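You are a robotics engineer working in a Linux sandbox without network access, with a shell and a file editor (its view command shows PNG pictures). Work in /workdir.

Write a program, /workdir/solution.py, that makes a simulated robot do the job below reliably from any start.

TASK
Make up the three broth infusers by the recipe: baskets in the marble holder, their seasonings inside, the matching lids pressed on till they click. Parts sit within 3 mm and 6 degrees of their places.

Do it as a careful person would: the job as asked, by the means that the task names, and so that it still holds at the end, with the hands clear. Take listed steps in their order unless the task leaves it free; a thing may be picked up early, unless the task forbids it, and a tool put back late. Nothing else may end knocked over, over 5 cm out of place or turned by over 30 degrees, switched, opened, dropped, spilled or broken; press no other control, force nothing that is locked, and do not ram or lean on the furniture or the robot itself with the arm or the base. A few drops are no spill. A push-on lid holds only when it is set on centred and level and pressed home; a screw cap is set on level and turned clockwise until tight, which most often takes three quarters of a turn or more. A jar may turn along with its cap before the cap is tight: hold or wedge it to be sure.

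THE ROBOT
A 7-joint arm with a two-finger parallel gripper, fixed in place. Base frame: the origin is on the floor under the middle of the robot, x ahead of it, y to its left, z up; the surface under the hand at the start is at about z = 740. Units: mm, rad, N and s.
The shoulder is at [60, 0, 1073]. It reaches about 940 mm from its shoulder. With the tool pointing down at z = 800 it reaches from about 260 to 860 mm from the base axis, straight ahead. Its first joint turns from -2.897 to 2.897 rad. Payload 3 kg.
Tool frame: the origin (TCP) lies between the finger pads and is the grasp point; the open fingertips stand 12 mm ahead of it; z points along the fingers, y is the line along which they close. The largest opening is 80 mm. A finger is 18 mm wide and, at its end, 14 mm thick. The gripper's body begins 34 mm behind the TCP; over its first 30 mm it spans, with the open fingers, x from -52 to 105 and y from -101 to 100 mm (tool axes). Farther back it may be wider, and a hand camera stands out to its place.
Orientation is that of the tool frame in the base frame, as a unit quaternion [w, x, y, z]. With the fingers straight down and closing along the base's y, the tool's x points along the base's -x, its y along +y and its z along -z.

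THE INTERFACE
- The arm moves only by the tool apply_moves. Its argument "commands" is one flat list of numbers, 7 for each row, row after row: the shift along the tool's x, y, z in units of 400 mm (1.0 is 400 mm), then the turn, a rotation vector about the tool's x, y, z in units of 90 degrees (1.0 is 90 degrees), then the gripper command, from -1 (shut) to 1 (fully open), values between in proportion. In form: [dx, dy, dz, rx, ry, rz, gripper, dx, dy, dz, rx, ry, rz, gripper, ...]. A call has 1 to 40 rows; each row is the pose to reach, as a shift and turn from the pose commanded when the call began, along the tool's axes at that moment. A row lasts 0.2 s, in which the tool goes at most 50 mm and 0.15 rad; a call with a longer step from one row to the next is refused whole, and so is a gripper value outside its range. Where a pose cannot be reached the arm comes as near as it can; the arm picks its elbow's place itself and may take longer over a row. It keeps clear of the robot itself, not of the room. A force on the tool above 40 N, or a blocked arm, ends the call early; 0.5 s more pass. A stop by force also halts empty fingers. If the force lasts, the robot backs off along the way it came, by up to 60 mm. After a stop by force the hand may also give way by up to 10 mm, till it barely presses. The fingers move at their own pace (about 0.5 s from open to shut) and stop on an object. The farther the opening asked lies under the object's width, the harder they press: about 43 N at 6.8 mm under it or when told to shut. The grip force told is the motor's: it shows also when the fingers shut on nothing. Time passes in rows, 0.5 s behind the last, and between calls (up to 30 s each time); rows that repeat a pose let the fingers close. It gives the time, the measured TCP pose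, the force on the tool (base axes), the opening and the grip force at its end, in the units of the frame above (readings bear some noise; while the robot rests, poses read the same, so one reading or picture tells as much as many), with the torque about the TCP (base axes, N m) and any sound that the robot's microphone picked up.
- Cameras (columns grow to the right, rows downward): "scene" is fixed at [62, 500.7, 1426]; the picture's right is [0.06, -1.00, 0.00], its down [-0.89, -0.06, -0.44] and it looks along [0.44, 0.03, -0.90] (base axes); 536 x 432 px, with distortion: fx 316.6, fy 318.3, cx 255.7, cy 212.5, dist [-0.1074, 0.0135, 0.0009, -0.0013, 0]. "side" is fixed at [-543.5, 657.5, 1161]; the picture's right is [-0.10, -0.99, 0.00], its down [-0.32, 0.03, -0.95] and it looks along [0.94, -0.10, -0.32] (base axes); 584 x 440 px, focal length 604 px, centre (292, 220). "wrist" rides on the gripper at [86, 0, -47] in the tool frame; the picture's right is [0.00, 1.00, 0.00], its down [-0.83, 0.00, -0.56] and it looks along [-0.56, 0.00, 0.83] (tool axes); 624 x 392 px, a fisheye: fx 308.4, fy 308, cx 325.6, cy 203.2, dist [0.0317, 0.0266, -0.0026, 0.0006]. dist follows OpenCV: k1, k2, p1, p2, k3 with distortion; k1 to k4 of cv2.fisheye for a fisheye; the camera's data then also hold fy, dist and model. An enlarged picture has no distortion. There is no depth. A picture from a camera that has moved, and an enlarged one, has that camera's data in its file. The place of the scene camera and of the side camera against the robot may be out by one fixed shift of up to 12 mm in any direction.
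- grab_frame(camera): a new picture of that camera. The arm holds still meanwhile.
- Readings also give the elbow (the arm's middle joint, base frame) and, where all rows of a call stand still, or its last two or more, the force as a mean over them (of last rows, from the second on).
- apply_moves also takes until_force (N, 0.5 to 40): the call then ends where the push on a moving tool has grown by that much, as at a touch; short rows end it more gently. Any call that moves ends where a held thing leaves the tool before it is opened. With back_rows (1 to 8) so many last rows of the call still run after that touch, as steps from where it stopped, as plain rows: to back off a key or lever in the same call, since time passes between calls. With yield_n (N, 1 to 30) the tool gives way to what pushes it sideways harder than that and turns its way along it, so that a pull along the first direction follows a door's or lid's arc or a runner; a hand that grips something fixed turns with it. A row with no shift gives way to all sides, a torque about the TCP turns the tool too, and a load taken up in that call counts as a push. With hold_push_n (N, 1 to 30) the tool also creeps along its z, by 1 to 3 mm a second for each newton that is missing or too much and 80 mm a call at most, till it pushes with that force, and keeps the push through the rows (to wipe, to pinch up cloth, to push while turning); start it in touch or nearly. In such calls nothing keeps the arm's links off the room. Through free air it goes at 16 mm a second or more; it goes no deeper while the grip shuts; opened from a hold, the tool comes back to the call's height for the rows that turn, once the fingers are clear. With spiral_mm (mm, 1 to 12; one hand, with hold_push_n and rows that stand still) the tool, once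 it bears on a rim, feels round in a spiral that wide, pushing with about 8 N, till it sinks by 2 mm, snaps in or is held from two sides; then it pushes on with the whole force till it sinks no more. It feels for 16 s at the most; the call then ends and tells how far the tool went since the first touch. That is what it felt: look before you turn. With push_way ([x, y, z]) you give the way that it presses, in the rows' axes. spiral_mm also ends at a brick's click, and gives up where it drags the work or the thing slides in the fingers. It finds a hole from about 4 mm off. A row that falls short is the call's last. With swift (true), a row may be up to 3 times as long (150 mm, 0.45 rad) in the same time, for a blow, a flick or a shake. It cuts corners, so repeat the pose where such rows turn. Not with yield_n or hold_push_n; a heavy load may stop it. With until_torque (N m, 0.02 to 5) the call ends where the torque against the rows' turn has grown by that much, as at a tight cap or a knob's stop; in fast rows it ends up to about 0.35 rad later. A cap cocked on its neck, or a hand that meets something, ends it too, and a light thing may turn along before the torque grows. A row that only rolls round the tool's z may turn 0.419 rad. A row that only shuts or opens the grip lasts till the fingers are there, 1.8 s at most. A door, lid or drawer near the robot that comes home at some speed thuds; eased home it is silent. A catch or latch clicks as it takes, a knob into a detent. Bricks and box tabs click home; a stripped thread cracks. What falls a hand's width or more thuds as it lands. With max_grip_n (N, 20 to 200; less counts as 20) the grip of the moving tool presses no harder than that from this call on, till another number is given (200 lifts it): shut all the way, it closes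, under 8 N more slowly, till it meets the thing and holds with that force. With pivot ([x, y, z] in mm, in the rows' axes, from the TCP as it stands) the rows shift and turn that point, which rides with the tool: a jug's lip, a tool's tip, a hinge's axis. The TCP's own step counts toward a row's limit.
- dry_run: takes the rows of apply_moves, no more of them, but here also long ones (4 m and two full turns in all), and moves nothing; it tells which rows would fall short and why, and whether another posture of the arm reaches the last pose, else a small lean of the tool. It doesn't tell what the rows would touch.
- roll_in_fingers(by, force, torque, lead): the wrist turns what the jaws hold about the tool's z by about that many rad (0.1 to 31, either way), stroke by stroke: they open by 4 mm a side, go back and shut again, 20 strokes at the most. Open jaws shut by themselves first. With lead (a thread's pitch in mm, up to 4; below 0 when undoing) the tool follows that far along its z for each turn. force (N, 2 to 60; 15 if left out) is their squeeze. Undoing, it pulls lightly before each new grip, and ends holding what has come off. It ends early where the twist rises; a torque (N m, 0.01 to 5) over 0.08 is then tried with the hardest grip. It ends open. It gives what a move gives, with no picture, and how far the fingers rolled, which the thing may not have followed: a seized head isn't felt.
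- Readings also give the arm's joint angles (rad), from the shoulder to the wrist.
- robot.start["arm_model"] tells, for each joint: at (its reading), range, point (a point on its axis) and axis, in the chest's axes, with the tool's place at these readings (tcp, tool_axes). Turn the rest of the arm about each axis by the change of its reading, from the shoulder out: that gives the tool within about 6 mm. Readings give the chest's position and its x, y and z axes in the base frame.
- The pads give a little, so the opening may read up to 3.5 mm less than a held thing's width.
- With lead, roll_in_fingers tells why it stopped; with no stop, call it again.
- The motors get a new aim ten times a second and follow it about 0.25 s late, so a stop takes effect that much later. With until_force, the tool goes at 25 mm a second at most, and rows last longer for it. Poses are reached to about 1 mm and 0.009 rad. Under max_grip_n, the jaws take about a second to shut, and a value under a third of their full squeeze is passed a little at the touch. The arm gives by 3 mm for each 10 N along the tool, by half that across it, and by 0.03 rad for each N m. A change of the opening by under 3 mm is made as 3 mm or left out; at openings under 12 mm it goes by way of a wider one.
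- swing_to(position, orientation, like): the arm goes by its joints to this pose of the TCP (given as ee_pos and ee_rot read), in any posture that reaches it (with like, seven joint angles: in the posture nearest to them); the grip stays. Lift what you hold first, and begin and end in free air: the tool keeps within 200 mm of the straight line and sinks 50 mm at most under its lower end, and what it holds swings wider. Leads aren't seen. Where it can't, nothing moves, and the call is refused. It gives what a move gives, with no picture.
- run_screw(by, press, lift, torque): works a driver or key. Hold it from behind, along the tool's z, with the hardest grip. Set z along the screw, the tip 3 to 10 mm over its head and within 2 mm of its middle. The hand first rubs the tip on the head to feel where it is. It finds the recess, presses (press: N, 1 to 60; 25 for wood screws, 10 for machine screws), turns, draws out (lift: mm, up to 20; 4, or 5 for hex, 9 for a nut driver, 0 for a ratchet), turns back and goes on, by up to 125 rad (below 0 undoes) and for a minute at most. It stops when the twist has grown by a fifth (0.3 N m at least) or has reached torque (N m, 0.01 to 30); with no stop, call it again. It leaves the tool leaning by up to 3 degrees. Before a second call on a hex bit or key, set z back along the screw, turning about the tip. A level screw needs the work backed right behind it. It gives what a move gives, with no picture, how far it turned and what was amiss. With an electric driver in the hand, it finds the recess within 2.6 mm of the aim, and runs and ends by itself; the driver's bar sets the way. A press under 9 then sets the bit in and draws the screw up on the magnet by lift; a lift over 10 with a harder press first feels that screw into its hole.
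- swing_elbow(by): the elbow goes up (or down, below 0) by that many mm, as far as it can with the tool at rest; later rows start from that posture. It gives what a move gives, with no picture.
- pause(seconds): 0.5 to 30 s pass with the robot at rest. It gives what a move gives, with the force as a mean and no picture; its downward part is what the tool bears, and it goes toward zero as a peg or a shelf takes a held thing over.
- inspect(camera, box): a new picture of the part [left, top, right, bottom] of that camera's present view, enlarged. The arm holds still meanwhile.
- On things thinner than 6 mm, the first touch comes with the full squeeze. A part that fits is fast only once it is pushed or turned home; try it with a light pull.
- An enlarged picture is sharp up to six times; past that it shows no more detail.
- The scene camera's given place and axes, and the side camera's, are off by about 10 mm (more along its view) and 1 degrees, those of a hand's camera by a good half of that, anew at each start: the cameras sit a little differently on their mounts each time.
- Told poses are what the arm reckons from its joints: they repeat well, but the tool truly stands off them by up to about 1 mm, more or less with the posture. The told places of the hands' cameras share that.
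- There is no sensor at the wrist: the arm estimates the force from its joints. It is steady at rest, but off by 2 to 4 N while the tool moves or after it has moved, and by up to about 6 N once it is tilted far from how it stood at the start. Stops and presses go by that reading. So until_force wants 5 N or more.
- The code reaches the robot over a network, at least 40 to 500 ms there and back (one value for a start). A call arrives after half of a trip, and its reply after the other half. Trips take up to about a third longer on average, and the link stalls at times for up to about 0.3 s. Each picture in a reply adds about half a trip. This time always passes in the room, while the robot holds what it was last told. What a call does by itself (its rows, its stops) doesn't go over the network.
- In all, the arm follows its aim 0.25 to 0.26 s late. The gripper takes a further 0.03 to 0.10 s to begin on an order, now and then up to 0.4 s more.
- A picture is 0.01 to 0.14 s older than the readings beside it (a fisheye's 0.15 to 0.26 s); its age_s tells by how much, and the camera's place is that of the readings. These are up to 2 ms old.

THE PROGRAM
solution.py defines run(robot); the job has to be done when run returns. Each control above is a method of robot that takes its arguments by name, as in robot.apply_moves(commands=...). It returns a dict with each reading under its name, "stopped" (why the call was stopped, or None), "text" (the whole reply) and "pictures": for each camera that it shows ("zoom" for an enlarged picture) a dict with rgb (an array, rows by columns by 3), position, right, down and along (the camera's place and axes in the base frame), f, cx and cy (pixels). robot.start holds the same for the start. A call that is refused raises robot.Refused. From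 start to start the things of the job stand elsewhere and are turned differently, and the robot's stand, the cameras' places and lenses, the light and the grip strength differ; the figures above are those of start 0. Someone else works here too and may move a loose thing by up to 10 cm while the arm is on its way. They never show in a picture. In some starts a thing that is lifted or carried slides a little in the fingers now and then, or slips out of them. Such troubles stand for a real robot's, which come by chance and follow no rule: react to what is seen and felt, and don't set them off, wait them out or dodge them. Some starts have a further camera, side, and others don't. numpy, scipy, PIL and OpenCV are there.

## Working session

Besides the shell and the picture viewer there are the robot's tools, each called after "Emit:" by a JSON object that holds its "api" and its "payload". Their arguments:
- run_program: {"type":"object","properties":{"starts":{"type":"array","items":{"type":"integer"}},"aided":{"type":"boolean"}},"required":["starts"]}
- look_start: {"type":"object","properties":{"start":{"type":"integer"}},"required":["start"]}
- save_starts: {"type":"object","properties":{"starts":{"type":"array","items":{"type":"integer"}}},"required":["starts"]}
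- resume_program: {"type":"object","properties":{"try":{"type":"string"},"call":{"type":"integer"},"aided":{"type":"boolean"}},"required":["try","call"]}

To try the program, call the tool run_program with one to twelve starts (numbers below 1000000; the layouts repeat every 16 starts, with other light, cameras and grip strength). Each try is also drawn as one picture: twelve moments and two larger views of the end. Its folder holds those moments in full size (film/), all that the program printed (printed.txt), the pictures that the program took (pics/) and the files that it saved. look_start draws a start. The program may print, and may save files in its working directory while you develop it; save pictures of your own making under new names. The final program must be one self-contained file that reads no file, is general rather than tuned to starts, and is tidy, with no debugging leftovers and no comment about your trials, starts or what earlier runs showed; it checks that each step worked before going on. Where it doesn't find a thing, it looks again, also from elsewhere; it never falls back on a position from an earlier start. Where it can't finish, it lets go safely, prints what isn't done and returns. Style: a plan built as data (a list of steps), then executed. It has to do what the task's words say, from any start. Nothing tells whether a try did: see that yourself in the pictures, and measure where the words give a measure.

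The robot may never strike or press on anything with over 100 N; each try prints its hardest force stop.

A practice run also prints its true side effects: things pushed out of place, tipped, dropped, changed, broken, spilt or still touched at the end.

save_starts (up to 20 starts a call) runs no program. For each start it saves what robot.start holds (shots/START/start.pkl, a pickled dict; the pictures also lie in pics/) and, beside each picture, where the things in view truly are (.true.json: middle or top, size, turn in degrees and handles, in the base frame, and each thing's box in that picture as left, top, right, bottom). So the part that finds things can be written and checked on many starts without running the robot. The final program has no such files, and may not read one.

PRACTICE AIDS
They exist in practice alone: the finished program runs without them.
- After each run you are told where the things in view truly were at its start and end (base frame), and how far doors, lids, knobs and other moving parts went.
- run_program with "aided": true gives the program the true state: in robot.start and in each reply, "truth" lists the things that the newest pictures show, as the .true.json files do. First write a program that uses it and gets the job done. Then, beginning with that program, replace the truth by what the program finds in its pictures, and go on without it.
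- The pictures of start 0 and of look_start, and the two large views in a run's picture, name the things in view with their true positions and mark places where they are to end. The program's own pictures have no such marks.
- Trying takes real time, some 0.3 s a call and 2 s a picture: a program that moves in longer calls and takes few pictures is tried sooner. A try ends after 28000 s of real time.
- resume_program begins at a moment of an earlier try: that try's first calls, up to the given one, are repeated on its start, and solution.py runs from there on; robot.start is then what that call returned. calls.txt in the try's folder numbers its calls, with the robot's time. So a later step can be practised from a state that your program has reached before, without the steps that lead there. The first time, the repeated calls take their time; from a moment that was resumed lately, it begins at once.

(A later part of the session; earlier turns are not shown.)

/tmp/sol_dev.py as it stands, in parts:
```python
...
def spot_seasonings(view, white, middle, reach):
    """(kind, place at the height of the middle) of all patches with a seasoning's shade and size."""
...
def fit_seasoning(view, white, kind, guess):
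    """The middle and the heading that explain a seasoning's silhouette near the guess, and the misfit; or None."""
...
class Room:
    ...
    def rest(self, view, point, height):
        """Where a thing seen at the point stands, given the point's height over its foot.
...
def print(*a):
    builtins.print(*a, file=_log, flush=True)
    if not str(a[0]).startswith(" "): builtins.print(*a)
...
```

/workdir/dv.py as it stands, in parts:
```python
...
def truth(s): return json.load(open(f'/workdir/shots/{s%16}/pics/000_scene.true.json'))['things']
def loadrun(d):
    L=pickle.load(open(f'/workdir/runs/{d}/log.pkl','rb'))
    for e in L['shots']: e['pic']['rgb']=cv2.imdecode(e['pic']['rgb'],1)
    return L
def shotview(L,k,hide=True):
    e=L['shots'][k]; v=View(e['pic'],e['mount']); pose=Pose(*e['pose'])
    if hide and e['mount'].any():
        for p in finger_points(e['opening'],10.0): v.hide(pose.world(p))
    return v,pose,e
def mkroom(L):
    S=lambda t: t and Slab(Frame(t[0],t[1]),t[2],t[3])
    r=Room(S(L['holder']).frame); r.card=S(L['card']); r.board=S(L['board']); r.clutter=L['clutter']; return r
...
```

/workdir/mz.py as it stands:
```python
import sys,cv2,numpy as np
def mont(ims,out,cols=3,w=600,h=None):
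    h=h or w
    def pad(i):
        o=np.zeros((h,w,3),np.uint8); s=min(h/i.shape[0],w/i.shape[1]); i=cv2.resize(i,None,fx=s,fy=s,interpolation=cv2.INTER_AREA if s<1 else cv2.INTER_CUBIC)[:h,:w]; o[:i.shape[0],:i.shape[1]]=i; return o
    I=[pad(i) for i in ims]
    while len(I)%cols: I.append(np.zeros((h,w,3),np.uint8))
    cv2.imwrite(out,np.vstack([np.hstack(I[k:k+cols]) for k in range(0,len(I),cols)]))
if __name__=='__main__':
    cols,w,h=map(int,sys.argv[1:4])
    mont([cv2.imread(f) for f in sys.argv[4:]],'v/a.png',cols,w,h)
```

```bash
cd /workdir && cat src/30_view.py src/40_fit.py src/45_holder.py src/50_parts.py
```

```text
# ---------------------------------------------------------------- pictures

class View:
    """A picture of the hand camera. mount corrects the told camera pose (mm, then 1/300 rad)."""

    def __init__(self, picture, mount):
        self.picture = picture
        self.rgb = picture["rgb"].astype(np.float32)
        self.lens = np.array([[picture["f"], 0, picture["cx"]], [0, picture["fy"], picture["cy"]], [0, 0, 1]])
        left, _, right = np.linalg.svd(np.stack([picture["right"], picture["down"], picture["along"]], 1))
        self.told_axes, self.told_at = left @ right, np.array(picture["position"], float)
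        self.correct(mount)

    def correct(self, mount):
        self.axes = self.told_axes @ rotation(mount[3:] / 300)
        self.at = self.told_at + self.told_axes @ mount[:3]

    def project(self, points):
        seen = (points - self.at) @ self.axes
        off = np.hypot(seen[..., 0], seen[..., 1]) + 1e-9
        angle = np.minimum(np.arctan2(off, seen[..., 2]), 1.5)
        scale = angle * np.polyval([*self.picture["dist"][::-1], 1], angle ** 2) / off
        return seen[..., :2] * scale[..., None] * self.lens.diagonal()[:2] + self.lens[:2, 2]

    def rays(self, pixels):
        flat = cv2.fisheye.undistortPoints(np.array(pixels, float)[:, None], self.lens, np.array(self.picture["dist"]))
        rays = np.c_[flat[:, 0], np.ones(len(flat))] @ self.axes.T
        return rays / np.linalg.norm(rays, axis=1, keepdims=True)

    def level(self, point, z):
        """Where the line of sight through the point has the height z."""
        return self.at + (point - self.at) * (z - self.at[2]) / (point[..., 2:] - self.at[2])

    def hide(self, points):
        """Blanks out the part of the picture that the points span."""
        hull = cv2.convexHull(np.round(self.project(points)).astype(np.int32))
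        mask = cv2.fillConvexPoly(np.zeros(self.rgb.shape[:2], np.uint8), hull, 1)
        self.rgb[cv2.dilate(mask, disc(3)) > 0] = np.nan

    def sample(self, pixels):
        """Colours at a 2-d array of pixels; NaN where there is no picture."""
        pixels = np.clip(pixels, -1e4, 1e4).astype(np.float32)
        return cv2.remap(self.rgb, pixels[..., 0], pixels[..., 1], cv2.INTER_LINEAR, borderValue=(np.nan,) * 3)

    def colours(self, places):
        return self.sample(self.project(places))

    def plan(self, middle, reach, cell):
        """The picture laid out on a level square round the middle: the cells' places and colours."""
        places = Frame(middle).grid((reach, reach), cell)
        return places, self.colours(places)


def tint(rgb, colour):
    """About 1 on plastic of that colour, in light or shade, and 0 or less elsewhere."""
    r, g, b = np.moveaxis(rgb, -1, 0)
    if colour == "red":
        lead = 2.2 * (r - g - np.abs(g - b))
    elif colour == "yellow":
        lead = 3.2 * (np.minimum(0.85 * r, 1.15 * g) - b)
    else:
        lead = 4.0 * (g - 1.15 * np.maximum(r, 0.8 * b))
    return lead / (r + g + b + 20)


def shades(colours, white):
    logs = np.log((colours + 4) / (white + 4))
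    return np.stack([logs[..., 0] - logs[..., 1], logs[..., 2] - logs[..., 1], logs.mean(-1)], -1)


def classify(colours, white):
    """For each cell the name of the seasoning or ground with the nearest shade; "" for none."""
    known = {**{kind: shade for kind, (_, _, shade) in SEASONINGS.items()}, **GROUNDS}
    seen = shades(colours, white)
    spreads = [[*[0.05 + 0.2 * np.hypot(*shade[:2])] * 2, 0.45] for shade in known.values()]
    misses = np.stack([(((seen - shade) / spread) ** 2).sum(-1) for shade, spread in zip(known.values(), spreads)])
    return np.where(misses.min(0) < 9, np.array(list(known))[np.nan_to_num(misses).argmin(0)], "")


def disc(radius):
    size = 2 * int(round(radius)) + 1
    return cv2.getStructuringElement(cv2.MORPH_ELLIPSE, (size, size))


def blobs(mask, least, most):
    """Masks of the connected patches whose number of cells lies between the two limits."""
    count, labels, stats, _ = cv2.connectedComponentsWithStats(mask.astype(np.uint8))
    return [labels == k for k in range(1, count) if least <= stats[k, cv2.CC_STAT_AREA] <= most]


# ---------------------------------------------------------------- fitting outlines

@dataclass
class Outline:
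    """Points on the edge of a coloured patch, with the directions out of the patch and along its edge."""
    points: np.ndarray
    outward: np.ndarray
    along: np.ndarray
    colour: str


@dataclass
class Trace:
    """Where an outline lies in a picture: edge pixels, their normals, which of them were seen and how many could be."""
    view: View
    pixels: np.ndarray
    normals: np.ndarray
    seen: np.ndarray
    in_view: int

    @classmethod
    def near(cls, view, outline, reach):
        pixels = view.project(outline.points)
        normals = (view.project(outline.points + 0.1 * outline.along) - pixels)[:, ::-1] * [1, -1]
        side = np.sign(((view.project(outline.points + 0.1 * outline.outward) - pixels) * normals).sum(1))
        normals *= (side / (np.linalg.norm(normals, axis=1) + 1e-9))[:, None]
        steps = np.arange(-reach - 2, reach + 2.01, 0.5)
        profile = tint(view.sample(pixels[:, None] + normals[:, None] * steps[:, None]), outline.colour)
        fading, fall = (np.nan_to_num(-gaussian_filter1d(np.clip(profile, 0, most), 2.0, axis=1, order=1, mode="nearest"))
                        for most in (0.45, 1.6))
        inside = steps[fading.argmax(1), None] - steps
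        peak = np.clip((fall * (np.abs(inside - 1) <= 1.5)).argmax(1), 1, len(steps) - 2)
        before, at, after = (fall[np.arange(len(peak)), peak + k] for k in (-1, 0, 1))
        offset = steps[peak] + 0.25 * np.clip((before - after) / (before - 2 * at + after - 1e-9), -2, 2)
        return cls(view, pixels + normals * offset[:, None], normals, fading.max(1) > 0.03, np.isfinite(profile).all(1).sum())

    def misses(self, outline):
        """How many pixels the outline lies outside the edge."""
        return ((self.view.project(outline.points) - self.pixels) * self.normals).sum(1)[self.seen]


def softened(misses):
    """Misses for a least squares fit in which those well over 1 count little."""
    return np.sign(misses) * np.sqrt(np.log1p(misses ** 2))


def fit(view, model, guess, play, reaches):
    """Fits model(values) -> outlines to a picture, searching ever nearer (in pixels). play is how far each
    guess may be off. Returns the values and the share of the outline in view that lies on an edge."""
    def misses(trial):
        return np.concatenate([trace.misses(outline) for trace, outline in zip(traces, model(guess + trial * play))])

    change = np.zeros(len(guess))
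    for reach in reaches:
        traces = [Trace.near(view, outline, reach) for outline in model(guess + change * play)]
        if sum(trace.seen.sum() for trace in traces) < 12:
            return guess, 0.0
        change = least_squares(lambda trial: np.r_[softened(misses(trial) / max(1.0, reach / 4)), 2 * trial],
                               change, max_nfev=25).x
    possible = sum(max(trace.in_view, 0.6 * len(trace.seen)) for trace in traces)
    return guess + change * play, min(1.0, (np.abs(misses(change)) < 2.0).sum() / possible)


# ---------------------------------------------------------------- the holder

def spot_holder(view):
    """The holder's rough frame: from a yellow patch, the way along which the labels' plain ends line up."""
    places, colours = view.plan(np.array([*view.at[:2], HOLDER_TOP]), 750, 3.0)
    ends = np.array([[[u + 92 + side * along, v, 0] for along in (28, 33, 38) for v in (-2, 5, 12)]
                     for u in WELL_U.values() for side in (-1, 1)])
    best, most = None, 0.45
    for blob in blobs(tint(colours, "yellow") > 0.4, 1800 / 9, 4200 / 9):
        tries = [(Frame(places[blob].mean(0), angle), scale)
                 for angle in np.radians(np.arange(0, 360)) for scale in (0.95, 0.975, 1.0, 1.025, 1.05)]
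        seen = view.colours(np.array([frame.world(ends * scale).reshape(-1, 3) for frame, scale in tries]))
        seen = seen.reshape(len(tries), 3, 2, -1, 3)
        shares = np.stack([np.clip(tint(seen[:, k], colour), 0, 0.8).mean(-1) for k, colour in enumerate(WELL_U)], 1)
        scores = np.nan_to_num(shares.min((1, 2)) + shares.mean((1, 2))) / 2
        if scores.max() > most:
            frame, scale = tries[scores.argmax()]
            best, most = Frame(frame.world([92 * scale, -LABEL_V, 0]), wrap(frame.angle)), scores.max()
    return best


def label_outlines(holder):
    outward = np.repeat([[1.0, 0, 0], [-1, 0, 0], [0, 1, 0], [0, -1, 0]], 14, axis=0)
    along = np.cross(up(1), outward)
    edge = (outward + np.tile(np.linspace(-0.9, 0.9, 14), 4)[:, None] * along) * LABEL_HALF
    turn = rotation(up(holder.angle)).T
    return [Outline(holder.world(edge + [u, LABEL_V, 0.3]), outward @ turn, along @ turn, colour)
            for colour, u in WELL_U.items()]


def fit_holder(view, rough, reaches):
    """The holder's frame in one picture."""
    values, _ = fit(view, lambda values: label_outlines(Frame(values[:3], values[3])),
                    np.r_[rough.origin, rough.angle], np.array([20.0, 20.0, 20.0, 0.2]), reaches)
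    return Frame(values[:3], values[3])


def calibrate(views, frames):
    """The camera's mount and the holder's frame that explain all pictures at once, given its frame in each.
    The last three values are how far each colour bleeds over its edge."""
    traces = [[Trace.near(view, outline, 3) for outline in label_outlines(frame)] for view, frame in zip(views, frames)]

    def cost(values, scale):
        outlines = label_outlines(Frame(values[:3], values[3] / 100))
        for view in views:
            view.correct(values[4:10])
        misses = [trace.misses(outline) + bleed for row in traces for trace, outline, bleed in zip(row, outlines, values[10:])]
        return np.r_[softened(np.concatenate(misses) / scale) * scale, 8 * (values[2] - HOLDER_TOP), values[4:] / 5]

    values = np.r_[frames[0].origin, frames[0].angle * 100, np.zeros(9)]
    for scale in (30.0, 1.0):
        values = least_squares(cost, values, args=(scale,), max_nfev=30).x
    return values[4:10], Frame(values[:3], values[3] / 100)


# ---------------------------------------------------------------- baskets and lids

def wall_outline(view, colour, top, axes, outward, radius, depth, side):
    """The silhouette of a round wall in the given directions from its axis."""
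    edge = top + radius * outward
    facing = side * ((view.at - edge) * outward).sum(1) > 0
    return Outline(edge - depth * np.outer(facing, axes[:, 2]), side * outward, np.cross(axes[:, 2], outward), colour)


def rim_outlines(view, kind, colour, top, axes):
    """The silhouette of a basket's band or a lid's disc, given the middle of its top and its axes."""
    return [wall_outline(view, colour, top, axes, circle(60) @ axes.T, *wall) for wall in RIMS[kind]]


def search_reaches(view, place, play):
    pixel = np.linalg.norm(place - view.at) / view.lens[0, 0]
    return [max(3.0, reach / pixel) for reach in (play, play / 2, play / 4, 1.0)]


def fit_rim(view, kind, colour, top, play):
    """The middle of an upright rim's top, from a guess that is off by up to play, and the share of it that is seen."""
    return fit(view, lambda top: rim_outlines(view, kind, colour, top, np.eye(3)),
               top, np.array([2 * play, 2 * play, 6.0]), search_reaches(view, top, play))


def fit_held(view, kind, colour, top, pose):
    """Like fit_rim for a part that may have slid and swung between the pads. Also gives its swing, a rotation vector."""
    across, hinge, along = pose.axes.T
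    pivot = top + up(KNOB_HEIGHT - 2 if kind == "lid" else -RIMS["basket"][0][1] / 2)

    def placed(values):
        axes = rotation(values[3] * hinge)
        return pivot + values[:3] @ [across, hinge, along] + axes @ (top - pivot), axes

    def model(values):
        place, axes = placed(values)
        if kind == "basket":
            return rim_outlines(view, kind, colour, place, axes)
        near, far = arc(pose.yaw + np.pi, 1.8, 40) @ axes.T, arc(pose.yaw, 0.9, 14) @ axes.T
        return [wall_outline(view, colour, place, axes, near, *RIMS[kind][0]),
                wall_outline(view, colour, place + KNOB_HEIGHT * axes[:, 2], axes, far, KNOB_WIDTH / 2, 0.0, 1)]

    values, share = fit(view, model, np.zeros(4), np.array([4.0, 1.0, 4.0, 0.3]), search_reaches(view, top, 10.0))
    return placed(values)[0], values[3] * hinge, share


def spot_rims(view, kind, colour, middle, reach):
    """Likely places of a rim of that kind and colour, at the height of the middle, the best first."""
    places, colours = view.plan(middle - up(RIMS[kind][0][1] / 2), reach + 42, 1.5)
    coloured = np.clip(np.nan_to_num(tint(colours, colour)), 0, 0.8).astype(np.float32)
    radius = np.hypot(*np.mgrid[-42:42.1:1.5, -42:42.1:1.5])
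    zones = {"basket": ((25, 30, 1), (0, 16, -1), (36, 42, -0.5)), "lid": ((0, 16, 0.5), (16, 28, 0.5), (33, 40, -1))}
    kernel = sum(weight * zone / zone.sum() for low, high, weight in zones[kind]
                 for zone in [(low <= radius) & (radius <= high)])
    score = cv2.filter2D(coloured, -1, kernel, borderType=cv2.BORDER_CONSTANT)
    peaks = (score == cv2.dilate(score, np.ones((21, 21)))) & (score > {"basket": 0.15, "lid": 0.45}[kind])
    return [np.r_[place[:2], middle[2]] for place in places[peaks][np.argsort(-score[peaks])[:4]]]
```

```bash
cd /workdir && cat src/55_room.py src/60_seasonings.py src/70_space.py
```

```text
# ---------------------------------------------------------------- card, board and clutter

def stereo(first, second):
    """The places of the marks that two pictures have in common."""
    sift = cv2.SIFT_create(contrastThreshold=0.015)
    (marks, looks), (others, other_looks) = (
        sift.detectAndCompute(cv2.cvtColor(view.picture["rgb"], cv2.COLOR_RGB2GRAY), None) for view in (first, second))
    pairs = [best for best, next_best in cv2.BFMatcher().knnMatch(looks, other_looks, k=2)
             if best.distance < 0.8 * next_best.distance]
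    rays = first.rays([marks[pair.queryIdx].pt for pair in pairs])
    other_rays = second.rays([others[pair.trainIdx].pt for pair in pairs])
    across, base = np.cross(rays, other_rays), second.at - first.at
    size = np.linalg.norm(across, axis=1) + 1e-9
    depth = (np.cross(base, other_rays) * across).sum(1) / size ** 2
    return (first.at + depth[:, None] * rays)[(np.abs(across @ base) / size < 1.5) & (depth > 0)]


def on_card(u, rise):
    """Card frame places from the distance to the right and up the slope."""
    return np.stack([u, rise * np.sin(CARD_LEAN), rise * np.cos(CARD_LEAN)], -1)


def find_card(views, holder):
    """The ground under the recipe card, in the frame of its lower right corner; or None."""
    marks = holder.local(np.vstack([stereo(*pair) for pair in itertools.combinations(views, 2)]))
    u, v, z = (marks + up(HOLDER_TOP - TABLE)).T
    raised = (z > 40) & (z < 270) & (v > 40) & (v < 400) & (np.abs(u) < 450)
    if raised.sum() < 15:
        return None
    u, foot = u[raised], (v - z * np.tan(CARD_LEAN))[raised]
    line = least_squares(lambda ab: ab[0] + ab[1] * u - foot, [np.median(foot), 0.0], loss="cauchy", f_scale=3.0)
    if (np.abs(line.fun) < 4).sum() < 15:
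        return None
    frame = Frame(holder.world([0, line.x[0], TABLE - HOLDER_TOP]), holder.angle + np.arctan(line.x[1]))
    along = np.arange(-600.0, 500.0)
    places = frame.world(on_card(*np.meshgrid(along, np.arange(20.0, 160.0, 2))))
    light = np.concatenate([view.colours(places).min(-1) for view in views])
    paper = np.nanquantile(np.vstack([light, 0 * along]), 0.7, axis=0)
    window = np.r_[-np.ones(20), np.ones(20), np.zeros(int(CARD_WIDTH) - 40), np.ones(20), -np.ones(20)]
    right = along[np.correlate(paper, window).argmax() + len(window) - 20]
    return Slab(Frame(frame.world([right, 0, 0]), frame.angle), (-CARD_WIDTH, 0), (0, CARD_LENGTH * np.sin(CARD_LEAN)))


def find_board(view, white):
    """The top of the dark board, if all of it is in the picture; or None."""
    places, colours = view.plan(np.array([*view.at[:2], BOARD_TOP]), 400, 2.0)
    dark = (classify(cv2.GaussianBlur(colours, (0, 0), 0.8), white) == "board").astype(np.uint8)
    dark = cv2.morphologyEx(dark, cv2.MORPH_OPEN, disc(1))
    solid = cv2.morphologyEx(cv2.morphologyEx(dark, cv2.MORPH_CLOSE, disc(8)), cv2.MORPH_OPEN, disc(20))
    for blob in blobs(solid, 38000 / 4, 65000 / 4):
        middle, (width, length), degrees = cv2.minAreaRect(places[blob][:, :2].astype(np.float32))
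        if blob.sum() * 4 > 0.8 * width * length:
            frame = Frame(np.array([*middle, BOARD_TOP]), np.radians(degrees))
            return Slab(frame, (-width / 2, width / 2), (-length / 2, length / 2))
    return None


def find_clutter(view, white, middle, reach):
    """Places where something may be that hides the table. What is known has to be hidden in the picture."""
    places, colours = view.plan(np.array([*middle[:2], TABLE]), reach, 2.0)
    colours = cv2.GaussianBlur(colours, (0, 0), 0.7)
    covered = ~np.isin(classify(colours, white), ("table", "shadow")) & ~np.isnan(colours[..., 0])
    ground = places[cv2.morphologyEx(covered.astype(np.uint8), cv2.MORPH_OPEN, disc(4)) > 0]
    return np.vstack([view.level(ground, TABLE + height) for height in np.linspace(0, CLUTTER_HEIGHT, 12)])


# ---------------------------------------------------------------- seasonings

def surface(kind):
    """Points on a seasoning, about its middle."""
    shape, size, _ = SEASONINGS[kind]
    points = np.array([[*(np.cos(rise) * way[:2]), np.sin(rise)]
                       for rise in np.linspace(-1.5, 1.5, 12) for way in circle(24) @ rotation(up(0.01))])
    for axes in ROUND_ABOUT[shape]:
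        points[:, axes] /= np.linalg.norm(points[:, axes], axis=1, keepdims=True)
    return points * size / 2


def spot_seasonings(view, white, middle, reach):
    """(kind, place at the height of the middle) of all patches with a seasoning's shade and size."""
    places, colours = view.plan(middle, reach + 20, 1.0)
    names = classify(cv2.GaussianBlur(colours, (0, 0), 0.8), white)
    radius = np.hypot(*np.mgrid[-20:21, -20:21])
    core, ring = radius <= 7.5, (radius >= 15) & (radius <= 20)
    found = []
    for kind in SEASONINGS:
        score = cv2.filter2D((names == kind).astype(np.float32), -1, core / core.sum() - 1.5 * ring / ring.sum())
        found += [(kind, places[blob].mean(0)) for blob in blobs(score > 0.55, 3, 400)]
    return found


def silhouette(colours, white, kind):
    """The cells (of 0.5 mm) that the seasoning in the middle covers, or None."""
    names = classify(cv2.GaussianBlur(colours, (0, 0), 1.0), white)
    around, counts = np.unique(np.r_[names[0], names[-1], names[:, 0], names[:, -1]], return_counts=True)
    mask = ~np.isin(names, [*GROUNDS, *PALE, *around[counts > 60]]) | np.isin(names, PALE if kind in PALE else kind)
    if kind not in PALE:
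        mask = cv2.morphologyEx(mask.astype(np.uint8), cv2.MORPH_CLOSE, disc(4))
    mask = cv2.morphologyEx(mask.astype(np.uint8), cv2.MORPH_OPEN, disc(14 if kind in PALE else 6))
    blob = next((blob for blob in blobs(mask, 600, 3200) if blob[38:59, 38:59].mean() > 0.5), None)
    if blob is None or np.isnan(colours[cv2.dilate(blob.astype(np.uint8), disc(2)) > 0]).any():
        return None
    return blob


def lettering(colours, white, blob):
    """The depth of the darkest stroke in a patch: it tells a label from a pale seasoning."""
    light = np.where(blob, cv2.GaussianBlur(np.nan_to_num(shades(colours, white)[..., 2]), (0, 0), 1.0), -3.0)
    return cv2.morphologyEx(light, cv2.MORPH_BLACKHAT, disc(12))[cv2.erode(blob.astype(np.uint8), disc(5)) > 0].max()


def fit_seasoning(view, white, kind, guess):
    """The middle and the heading that explain a seasoning's silhouette near the guess, and the misfit; or None."""
    places, colours = view.plan(guess, 24, 0.5)
    blob = silhouette(colours, white, kind)
    if blob is None:
        return None
    ways, sight = circle(24)[:, :2], guess - view.at
    extents = ((places[blob] - guess)[:, :2] @ ways.T).max(0)
    basis, points, fits = np.c_[ways, np.ones(len(ways))], surface(kind), []
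    for heading in np.radians(np.arange(0, 180, 3)):
        turned = points @ rotation(up(heading)).T
        shadow = turned[:, :2] - np.outer(turned[:, 2], sight[:2] / sight[2])
        values, squares = np.linalg.lstsq(basis, extents - (shadow @ ways.T).max(0), rcond=None)[:2]
        fits.append((np.sqrt(squares[0] / len(ways)), heading, *values))
    misfit, heading, dx, dy, growth = min(fits)
    misfit += abs(growth) / 2 + (12 * lettering(colours, white, blob) if kind in PALE else 0)
    return (guess + [dx, dy, 0], heading, misfit) if misfit < 3.0 else None


# ---------------------------------------------------------------- what stands where, and ways past it

@dataclass(eq=False)
class Thing:
    """A loose thing: at is the middle of a seasoning, or of the top of a basket's or lid's rim."""
    kind: str
    colour: str
    at: np.ndarray
    heading: float = 0.0

    @property
    def width(self):
        """What the fingers span."""
        return {"basket": 2 * RIMS["basket"][0][0], "lid": KNOB_WIDTH}.get(self.kind) or SEASONINGS[self.kind][1][1]

    @property
    def height(self):
        """How far at lies over the foot."""
        return RIM_HEIGHT.get(self.kind) or SEASONINGS[self.kind][1][2] / 2

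    @property
    def period(self):
        """The least turn after which it looks the same; a small one for round things."""
        shape, (length, width, _), _ = SEASONINGS.get(self.kind, ("drum", (0, 0, 0), None))
        return np.pi if length > width else np.pi / 2 if shape == "block" else np.pi / 12

    @property
    def tiers(self):
        """Upright cylinders that cover it: radius, and top over at."""
        if self.kind in SEASONINGS:
            return [(np.hypot(*SEASONINGS[self.kind][1][:2]) / 2 - 1, self.height + 2)]
        return [(RIMS[self.kind][0][0], 0.0)] + [(KNOB_WIDTH / 2, KNOB_HEIGHT)] * (self.kind == "lid")

    @property
    def foot(self):
        return self.at + circle(16) * self.tiers[0][0] - up(self.height)

    def overlaps(self, other):
        return apart(self.at, other.at) < max(self.tiers[0][0], other.tiers[0][0], 12.0)


@dataclass
class Held:
    """A thing in the fingers: with the tool at grip, it is upright at its place."""
    thing: Thing
    grip: Pose

    def pose_for(self, place, yaw):
        lean = rotation(up(yaw - self.grip.yaw))[:2, :2] @ self.grip.lean
        return Pose.putting(self.grip.local(self.thing.at), place, yaw, lean)

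    def askew(self, yaw, heading):
        """How far from the heading the thing lies when the tool has that yaw."""
        turns = 2 * np.pi / self.thing.period
        return abs(wrap((self.thing.heading + yaw - self.grip.yaw - heading) * turns)) / turns


class Room:
    """The kit on the table."""

    def __init__(self, holder):
        self.holder = Slab(holder, HOLDER_U, HOLDER_V)
        self.card = self.board = None
        self.clutter = np.zeros((0, 3))
        self.loose, self.baskets, self.lids = [], {}, {}

    def well(self, colour):
        """Where the top of that basket's rim belongs."""
        return self.holder.frame.world([WELL_U[colour], 0, WELL_FLOOR + RIM_HEIGHT["basket"] - HOLDER_TOP])

    def rest(self, view, point, height):
        """Where a thing seen at the point stands, given the point's height over its foot.
        None if what is seen there is the card or clutter."""
        seen = view.level(point, np.arange(TABLE, TABLE + 260, 3)[:, None])
        under = self.card.frame.local(seen)
        if (self.card.covers(seen) & (under[:, 2] * np.tan(CARD_LEAN) < under[:, 1]) & (seen[:, 2] > point[2] - 8)).any():
            return None
        for slab in (self.holder, self.board):
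            place = slab and view.level(point, slab.frame.origin[2] + height)
            if slab and slab.covers(place):
                return place
        place = view.level(point, TABLE + height)
        return None if (np.linalg.norm(self.clutter - place, axis=1) < 7).any() else place

    def chart(self, without=None):
        frame, half, cell = self.holder.frame, np.array([700.0, 460.0]), 2.0
        cells = frame.grid(half, cell)
        heights = np.full(cells.shape[:2], TABLE, np.float32)
        for slab in filter(None, (self.board, self.holder)):
            heights[slab.covers(cells)] = slab.frame.origin[2]
        if self.card:
            under = self.card.covers(cells, 3.0)
            heights[under] = TABLE + np.maximum(self.card.frame.local(cells[under])[:, 1], 3) / np.tan(CARD_LEAN)
        chart = Chart(frame, half, cell, heights)
        np.maximum.at(heights, chart.cells(self.clutter), self.clutter[:, 2])
        for thing in (*self.loose, *self.baskets.values(), *self.lids.values()):
            for radius, top in thing.tiers if thing is not without else ():
                row, column = chart.cells(thing.at)
                window = np.s_[max(row - 20, 0):row + 21, max(column - 20, 0):column + 21]
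                np.maximum(heights[window], thing.at[2] + top, out=heights[window],
                           where=apart(cells[window], thing.at) <= radius)
        chart.layers = [cv2.dilate(heights, disc(margin / cell)) + margin for margin in MARGINS]
        return chart


@dataclass
class Chart:
    """The heights of everything on the table, and copies of them swollen by each of the margins."""
    frame: Frame
    half: np.ndarray
    cell: float
    heights: np.ndarray
    layers: list = None

    def cells(self, points):
        u, v = np.moveaxis(np.round((self.frame.local(points)[..., :2] + self.half) / self.cell).astype(int), -1, 0)
        return np.clip(v, 0, self.heights.shape[0] - 1), np.clip(u, 0, self.heights.shape[1] - 1)

    def clearance(self, poses, points):
        """The largest of the margins that the tool frame points keep in all the poses."""
        places = np.vstack([pose.world(points) for pose in poses])
        cells = self.cells(places)
        return max([0.0] + [margin for margin, layer in zip(MARGINS, self.layers) if (places[:, 2] >= layer[cells]).all()])

    def cramp(self, pose, opening):
        """A cost for how tight a pose is for the arm and the hand; infinite where it can't be taken."""
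        if not pose.reachable():
            return np.inf
        body = self.clearance([pose], BODY_POINTS)
        if body < MARGINS[1] or not self.clearance([pose], np.vstack(finger_points(opening))):
            return np.inf
        return 12 / body + max(0.0, pose.posture()[0] - 690) / 25

    def route(self, start, goal, opening, load, shunned):
        """The corners of a short, low way. load are points of a held thing; it isn't carried over the shunned places."""
        low, high = sorted((start.at[2], goal.at[2]))
        detours = [None] + [end.at + way * reach for end in (start, goal) for way in circle(10) for reach in (75, 150)]
        ways = [[goal]]
        for z, detour in itertools.product((low, high, high + 30, high + 80, high + 160), detours):
            first, last = start.raised_to(z), goal.raised_to(max(z, goal.at[2]))
            if detour is None:
                ways.append([first, last, goal])
                continue
            between = first.towards(last, apart(detour, start.at) / (apart(detour, start.at) + apart(detour, goal.at)))
            between.at = np.array([*detour[:2], z])
            ways += [[first, between, last, goal], [first, between, between.raised_to(last.at[2]), last, goal]]
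        ways.sort(key=lambda way: sum(np.linalg.norm(b.at - a.at) for a, b in zip([start, *way], way)))
        hand = np.vstack([BODY_POINTS, *finger_points(opening, 10.0), load])
        margin = min(MARGINS[2], self.clearance([start], hand), self.clearance([goal], hand))
        for way in ways:
            poses = [pose for a, b in zip([start, *way], way) for pose in a.line_to(b, 10.0, 0.08)]
            if (all(apart(pose.at, place) > 50 for pose in poses for place in shunned)
                    and self.clearance(poses, hand) >= max(margin, MARGINS[0])
                    and all(pose.reachable() for pose in poses[3:])):
                return way
        return None


def grips(thing):
    """The tool poses from which the pads can close on a thing, each with a cost for its lean."""
    twists = 0.15 * np.arange(-3, 4) if thing.period > 2 else 0.15 * np.arange(-5, 6) if thing.period > 1 else (0, 0.13)
    floor = thing.at[2] - (0.0 if thing.kind == "lid" else thing.height)
    for tilt, twist in itertools.product(0.1 * np.arange(-9, 4), twists):
        lowest = floor + 2.2 + PAD_HALF * (np.cos(tilt) + abs(np.sin(tilt)))
        middle = np.array([*thing.at[:2], max(lowest, thing.at[2] - RIMS["basket"][0][1] / 2)])
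        for yaw in yaws(thing.at, thing.period, thing.heading + twist):
            yield Pose.putting(up(PAD_MIDDLE), middle, yaw, tilt * unit(yaw)), 2.5 * abs(tilt) + 3 * abs(twist) * (thing.period > 1)


def cheapest(choices, what):
    """The first of the (choice, cost) pair with the least cost."""
    choice, cost = min(choices, key=lambda pair: pair[1], default=(None, np.inf))
    if cost == np.inf:
        raise Trouble(f"no room to {what}")
    return choice
```

```bash
cd /workdir && cat dv.py dev.py ed.py t24.py t25.py t26.py build.sh; ls runs
```

```text
import glob,json,pickle
for f in sorted(glob.glob('/workdir/src/*.py')): exec(compile(open(f).read(),f,'exec'))
from mz import mont
np.set_printoptions(precision=2,suppress=True,linewidth=170)
def loadpic(f):
    p=json.load(open(f[:-4]+'.json')); p={k:(np.array(v) if isinstance(v,list) else v) for k,v in p.items()}; p['rgb']=cv2.imread(f)[...,::-1].copy(); return p
def u8(c,g=1.0): return np.clip(np.nan_to_num(c)*g,0,255).astype('u1')[...,::-1].copy()
def truth(s): return json.load(open(f'/workdir/shots/{s%16}/pics/000_scene.true.json'))['things']
def loadrun(d):
    L=pickle.load(open(f'/workdir/runs/{d}/log.pkl','rb'))
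    for e in L['shots']: e['pic']['rgb']=cv2.imdecode(e['pic']['rgb'],1)
    return L
def shotview(L,k,hide=True):
    e=L['shots'][k]; v=View(e['pic'],e['mount']); pose=Pose(*e['pose'])
    if hide and e['mount'].any():
        for p in finger_points(e['opening'],10.0): v.hide(pose.world(p))
    return v,pose,e
def mkroom(L):
    S=lambda t: t and Slab(Frame(t[0],t[1]),t[2],t[3])
    r=Room(S(L['holder']).frame); r.card=S(L['card']); r.board=S(L['board']); r.clutter=L['clutter']; return r
def dots(im,px,col,z=2):
    for p in px: cv2.circle(im,(int(round((p[0]+.5)*z)),int(round((p[1]+.5)*z))),1,col,-1)
def big(v,z=2,g=1.3,raw=True): return cv2.resize(u8(v.picture['rgb'].astype('f4') if raw else v.rgb,g),None,fx=z,fy=z,interpolation=cv2.INTER_CUBIC)
def old_board_views():
    cal=pickle.load(open('/workdir/cal6.pkl','rb'))
    for s in (2,3,4,6,9,10):
        L={e['tag']:e for e in pickle.load(open(f'/workdir/runs/006_start{s}/log.pkl','rb'))}; m,o,a=cal[s]; H=Frame(o,a)
        V={t:View(e['pic'],m) for t,e in L.items() if 'dist' in e['pic']}
        for t,v in V.items():
            for P in finger_points(80): v.hide(Pose(*L[t]['aim']).world(P))
        w=np.median([np.nanmedian(V[t+'f'].colours(H.world([[[u,v,0] for u in (-132,-46,46,132) for v in range(-28,40,4)]])),(0,1)) for t in ('c0','c1','c2','c3','c4','c5')],0)
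        for tag in ('bd','bn'): yield s,tag,V[tag],w,H
def garlic(s): return np.array([t['centre'] for t in truth(s) if 'clove' in t['name']][0])

# ---------------------------------------------------------------- DEV ONLY
import pickle, time as _t, traceback
_send, _look, _run, _carry_out = Arm.send, Cook.look, run, Cook.carry_out
_log = open("log.txt", "w"); _n = [0]; _shots = []; _step = [""]
import builtins
def print(*a):
    builtins.print(*a, file=_log, flush=True)
    if not str(a[0]).startswith(" "): builtins.print(*a)
def _dsend(self, rows, **o):
    ok = _send(self, rows, **o); r = self.reply; _n[0] += 1
    extra = [l for l in r["text"].split("\n") if any(w in l.lower() for w in ("sound", "click", "reach", "stop", "heard", "short", "thud"))]
    print(" ", _n[0], f"t{r['time']:.0f}", len(rows), o, f"j{self.jaws:.0f}", np.round(r["ee_pos"], 1), "err", np.round(r["ee_pos"] - rows[-1].at, 1), f"y{self.aim.yaw - azimuth(self.aim.at):.2f} l{np.linalg.norm(self.aim.lean):.2f} o{r['opening']:.1f} g{r['grasp_force']:.0f}", np.round(r["wrist_force"]), np.round(r["joint angles"], 1), *extra)
    return ok
def _dlook(self):
    v = _look(self); _n[0] += 1
    _shots.append(dict(n=_n[0], step=_step[0], pic=v.picture, mount=self.mount, white=self.white, pose=(self.arm.pose.at, self.arm.pose.yaw, self.arm.pose.lean), opening=self.arm.opening))
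    print(" ", _n[0], "look", len(_shots) - 1)
    return v
def _dcarry(self, step):
    _step[0] = str(step); print("  ==", step, f"cpu {_t.process_time():.0f}")
    _state[0] = self
    return _carry_out(self, step)
_state = [None]
_elbow = Arm.raise_elbow
def _delbow(self):
    r0 = self.reply; _elbow(self); r = self.reply
    if r is not r0:
        _n[0] += 1; print(" ", _n[0], "elbow", f"t{r['time']:.0f}", np.round(r["ee_pos"] - np.array(r0["ee_pos"]), 1), np.round(r0["elbow"]), np.round(r["elbow"]), np.round(r["joint angles"], 1), r["stopped"])
Arm.raise_elbow = _delbow
Arm.send, Cook.look, Cook.carry_out = _dsend, _dlook, _dcarry
def run(robot):
    try: _run(robot)
    finally:
        c = _state[0]; d = {}
        if c:
            f = lambda s: s and (s.frame.origin, s.frame.angle, s.u, s.v)
            d = dict(holder=f(c.room.holder), card=f(c.room.card), board=f(c.room.board), clutter=c.room.clutter)
        for e in _shots: e["pic"] = {**e["pic"], "rgb": cv2.imencode(".png", e["pic"]["rgb"])[1]}
        pickle.dump(dict(shots=_shots, **d), open("log.pkl", "wb"))
def sub(p,a,b):
    s=open('src/'+p).read(); assert s.count(a)>=1,(p,a); open('src/'+p,'w').write(s.replace(a,b))
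def between(p,a,b,new):
    s=open('src/'+p).read(); i=s.index(a); j=s.index(b,i+1) if b else len(s); open('src/'+p,'w').write(s[:i]+new+s[j:])
from dv import *
import sys
L=loadrun(sys.argv[1]); ks=list(map(int,sys.argv[2:]))
ims=[]
for k in ks:
    im=u8(L['shots'][k]['pic']['rgb'].astype('f4'),1.3); cv2.putText(im,str(k),(5,20),0,.7,(0,255,255),2); ims.append(im)
mont(ims,'v/a.png',2 if len(ks)<7 else 3,624 if len(ks)<7 else 500,392 if len(ks)<7 else 314)
from dv import *
L=loadrun('009_start0'); room=mkroom(L); white=L['shots'][17]['white']
S=list(old_board_views())+[(0,k,shotview(L,k)[0],white,room.holder.frame) for k in (10,14,15)]
ims=[];neg=[]
for s,tag,v,w,H in S:
    G=garlic(s); got=False
    for kind,g in spot_seasonings(v,w,np.r_[H.world([-290,-70,0])[:2],760],260):
        if kind!='garlic': continue
        pl,c=v.plan(g,24,.5); b=silhouette(c,w,kind)
        if b is None: continue
        names=classify(cv2.GaussianBlur(c,(0,0),1.0),w); u=b.astype('u1')
        ring=(cv2.dilate(u,disc(12))>0)&~(cv2.dilate(u,disc(5))>0)
        f=(int(b.sum()),round(float(lettering(c,w,b)),2),round(np.isin(names[ring],PALE).mean(),2))
        im=u8(c,1.2); im[b&~(cv2.erode(u,disc(1))>0)]=(0,0,255)
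        if apart(g,G)<8: print(s,tag,f); got=True; ims.append(im)
        elif f[1]<.5: neg.append((f,im))
    if not got: print(s,tag,'missed')
print(sorted([n[0] for n in neg],key=lambda f:f[2])[:25])
mont(ims+[n[1] for n in sorted(neg,key=lambda n:n[0][2])][:17],'v/a.png',8,150)
from dv import *
import sys
L=loadrun('012_start0'); room=mkroom(L); ims=[]
for k in (51,): ims.append(u8(shotview(L,k,False)[0].rgb,1.8)[100:330,210:440])
steps=[(k,e['step']) for k,e in enumerate(L['shots'])]
for i,(k,s) in enumerate(steps[:-1]):
    if s and steps[i+1][1]!=s and 'lid' not in s:
        col=s.split()[-2]; v=shotview(L,k)[0]; w=room.well(col); im=u8(v.plan(np.r_[w[:2],766],32,.25)[1],2.5)[::-1].copy(); cv2.putText(im,f"{k} {s.split()[2]}",(3,18),0,.6,(0,255,255),1); ims.append(im)
mont(ims,'v/a.png',6,250)
#!/bin/sh
cd /workdir
if [ "$1" = final ]; then cat src/*.py > solution.py; else cat src/*.py dev.py $1 > solution.py; fi
python -m py_compile solution.py
002_start0
003_start0
004_start0
005_start0
006_start1
006_start10
006_start11
006_start12
006_start2
006_start3
006_start4
006_start5
006_start6
006_start7
006_start8
006_start9
007_start0
008_start0
009_start0
010_start0
011_start0
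012_start0
013_start0
014_start0
015_start0
```

```bash
cd /workdir && grep -n "==\|look" runs/012_start0/log.txt | awk '{printf "%s | ", $0} /==/{print ""}' | cut -c1-220 | head -30
cat > t28.py <<'E'
from dv import *
L=loadrun('012_start0'); room=mkroom(L); ims=[]
T={t['name']:t for t in truth(0)}
print([(n,t.get('centre') or t.get('top')) for n,t in T.items()])
for k in (27,28,29,30,31,32):
    v,pose,e=shotview(L,k); w=e['white']
    sp=spot_seasonings(v,w,np.r_[pose.at[:2],760],90)
    print(k,e['step'],[(a,b.round()[:2]) for a,b in sp])
    for a,g in sp:
        if a=='spring onion':
            g2=room.rest(v,g,7.5); print('  rest',g2, g2 is not None and fit_seasoning(v,w,a,g2))
E
python t28.py
```

```text
2:  2 look 0 | 4:  4 look 1 | 6:  6 look 2 | 8:  8 look 3 | 10:  10 look 4 | 12:  12 look 5 | 14:  14 look 6 | 16:  16 look 7 | 18:  18 look 8 | 20:  20 look 9 | 22:  22 look 10 | 23:  == seat the basket of the green inf
25:  24 look 11 | 32:  31 look 12 | 40:  37 look 13 | 42:  == seat the basket of the red infuser cpu 20 | 
44:  39 look 14 | 50:  45 look 15 | 58:  51 look 16 | 60:  == seat the basket of the yellow infuser cpu 21 | 
62:  53 look 17 | 68:  59 look 18 | 76:  65 look 19 | 78:  == add the cube of the green infuser cpu 22 | 
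80:  67 look 20 | 90:  77 look 21 | 93:  == add the cube of the red infuser cpu 23 | 
95:  79 look 22 | 97:  81 look 23 | 100:  84 look 24 | 110:  94 look 25 | 113:  == add the cube of the yellow infuser cpu 25 | 
115:  96 look 26 | 125:  106 look 27 | 128:  == add the spring onion of the yellow infuser cpu 26 | 
130:  108 look 28 | 132:  110 look 29 | 134:  112 look 30 | 136:  114 look 31 | 138:  116 look 32 | 148:  126 look 33 | 151:  == add the lime of the yellow infuser cpu 30 | 
153:  128 look 34 | 163:  138 look 35 | 166:  == add the ginger of the yellow infuser cpu 31 | 
168:  140 look 36 | 178:  150 look 37 | 181:  == add the chilli of the red infuser cpu 32 | 
183:  152 look 38 | 193:  162 look 39 | 196:  == add the lemongrass of the red infuser cpu 33 | 
198:  164 look 40 | 208:  174 look 41 | 211:  == add the garlic of the red infuser cpu 33 | 
213:  176 look 42 | 215:  178 look 43 | 218:  181 look 44 | 220:  183 look 45 | 222:  185 look 46 | 224:  187 look 47 | 235:  198 look 48 | 238:  == add the shallot of the green infuser cpu 39 | 
240:  200 look 49 | 250:  210 look 50 | 253:  == add the mushroom of the green infuser cpu 39 | 
255:  212 look 51 | 266:  223 look 52 | 269:  == add the carrot of the green infuser cpu 40 | 
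271:  225 look 53 | 281:  235 look 54 | 284:  == press the lid of the green infuser cpu 41 | 
286:  237 look 55 | 292:  243 look 56 | 302:  250 look 57 | 304:  == press the lid of the red infuser cpu 42 | 
306:  252 look 58 | 312:  258 look 59 | 322:  265 look 60 | 324:  == press the lid of the yellow infuser cpu 43 | 
326:  267 look 61 | 332:  273 look 62 | 342:  281 look 63 | 
[('yellow infuser basket', [595.0, 444.0, 767.0]), ('bouillon cube', [288.0, 732.0, 759.0]), ('ginger chunk', [205.0, 753.0, 760.0]), ('lime chunk', [184.0, 671.0, 761.0]), ('spring onion chunk', [72.0, 744.0, 760.0]), ('red infuser basket', [674.0, 530.0, 767.0]), ('small peeled clove', [123.0, 774.0, 760.0]), ('lemongrass chunk', [132.0, 641.0, 759.0]), ('red cherry pepper', [236.0, 701.0, 760.0]), ('green infuser basket', [412.0, 410.0, 767.0]), ('carrot chunk', [154.0, 723.0, 759.0]), ('mushroom cap', [102.0, 692.0, 760.0]), ('small shallot', [175.0, 805.0, 760.0]), ('yellow infuser lid', [761.0, 466.0, 755.0])]
27 add the cube of the yellow infuser [('cube', array([343., 614.])), ('cube', array([329., 629.])), ('garlic', array([231., 674.])), ('garlic', array([278., 705.])), ('garlic', array([263., 730.])), ('chilli', array([380., 577.])), ('chilli', array([423., 592.])), ('chilli', array([235., 701.])), ('carrot', array([311., 649.])), ('mushroom', array([382., 656.]))]
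28 add the spring onion of the yellow infuser [('spring onion', array([ 68., 746.])), ('garlic', array([106., 646.])), ('garlic', array([ 86., 680.])), ('garlic', array([137., 702.])), ('garlic', array([ 55., 733.])), ('garlic', array([127., 720.])), ('garlic', array([112., 746.])), ('garlic', array([ 96., 771.])), ('garlic', array([123., 775.])), ('garlic', array([144., 800.])), ('lemongrass', array([ 79., 738.])), ('carrot', array([153., 723.])), ('mushroom', array([103., 693.])), ('shallot', array([176., 805.]))]
  rest [ 67.7  746.59 759.5 ] (array([ 69.89, 744.83, 759.5 ]), np.float64(2.4609142453120048), np.float64(0.6990994643621957))
29 add the spring onion of the yellow infuser [('spring onion', array([ 72., 742.])), ('garlic', array([118., 617.])), ('garlic', array([104., 641.])), ('garlic', array([ 81., 680.])), ('garlic', array([135., 705.])), ('garlic', array([ 48., 736.])), ('garlic', array([108., 748.])), ('garlic', array([ 92., 776.])), ('garlic', array([122., 775.])), ('lemongrass', array([133., 639.])), ('mushroom', array([102., 693.]))]
  rest [ 71.54 742.39 759.5 ] (array([ 70.15, 743.26, 759.5 ]), np.float64(2.4609142453120048), np.float64(1.2079690390291455))
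30 add the spring onion of the yellow infuser [('spring onion', array([ 67., 747.])), ('garlic', array([104., 650.])), ('garlic', array([ 87., 679.])), ('garlic', array([136., 704.])), ('garlic', array([ 55., 732.])), ('garlic', array([128., 719.])), ('garlic', array([112., 745.])), ('garlic', array([ 96., 770.])), ('garlic', array([123., 776.])), ('garlic', array([145., 799.])), ('lemongrass', array([ 78., 738.])), ('carrot', array([153., 724.])), ('mushroom', array([103., 693.])), ('shallot', array([178., 806.]))]
  rest [ 66.81 747.37 759.5 ] (array([ 69.95, 745.1 , 759.5 ]), np.float64(2.4609142453120048), np.float64(0.7614176535201392))
31 add the spring onion of the yellow infuser [('spring onion', array([ 72., 743.])), ('garlic', array([117., 619.])), ('garlic', array([104., 641.])), ('garlic', array([ 80., 682.])), ('garlic', array([ 56., 723.])), ('garlic', array([124., 722.])), ('garlic', array([ 42., 746.])), ('garlic', array([108., 749.])), ('garlic', array([ 92., 776.])), ('garlic', array([122., 775.])), ('lemongrass', array([132., 639.])), ('mushroom', array([102., 693.]))]
  rest [ 71.54 742.58 759.5 ] (array([ 70.27, 743.36, 759.5 ]), np.float64(2.4609142453120048), np.float64(1.2449993159086055))
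32 add the spring onion of the yellow infuser [('spring onion', array([ 67., 747.])), ('garlic', array([ 87., 679.])), ('garlic', array([137., 704.])), ('garlic', array([ 55., 732.])), ('garlic', array([128., 718.])), ('garlic', array([112., 746.])), ('garlic', array([ 96., 771.])), ('garlic', array([123., 776.])), ('garlic', array([144., 799.])), ('carrot', array([154., 724.])), ('mushroom', array([103., 693.])), ('shallot', array([178., 806.]))]
  rest [ 66.81 747.48 759.5 ] (array([ 70.03, 745.19, 759.5 ]), np.float64(2.4609142453120048), np.float64(0.7509416011278076))
```

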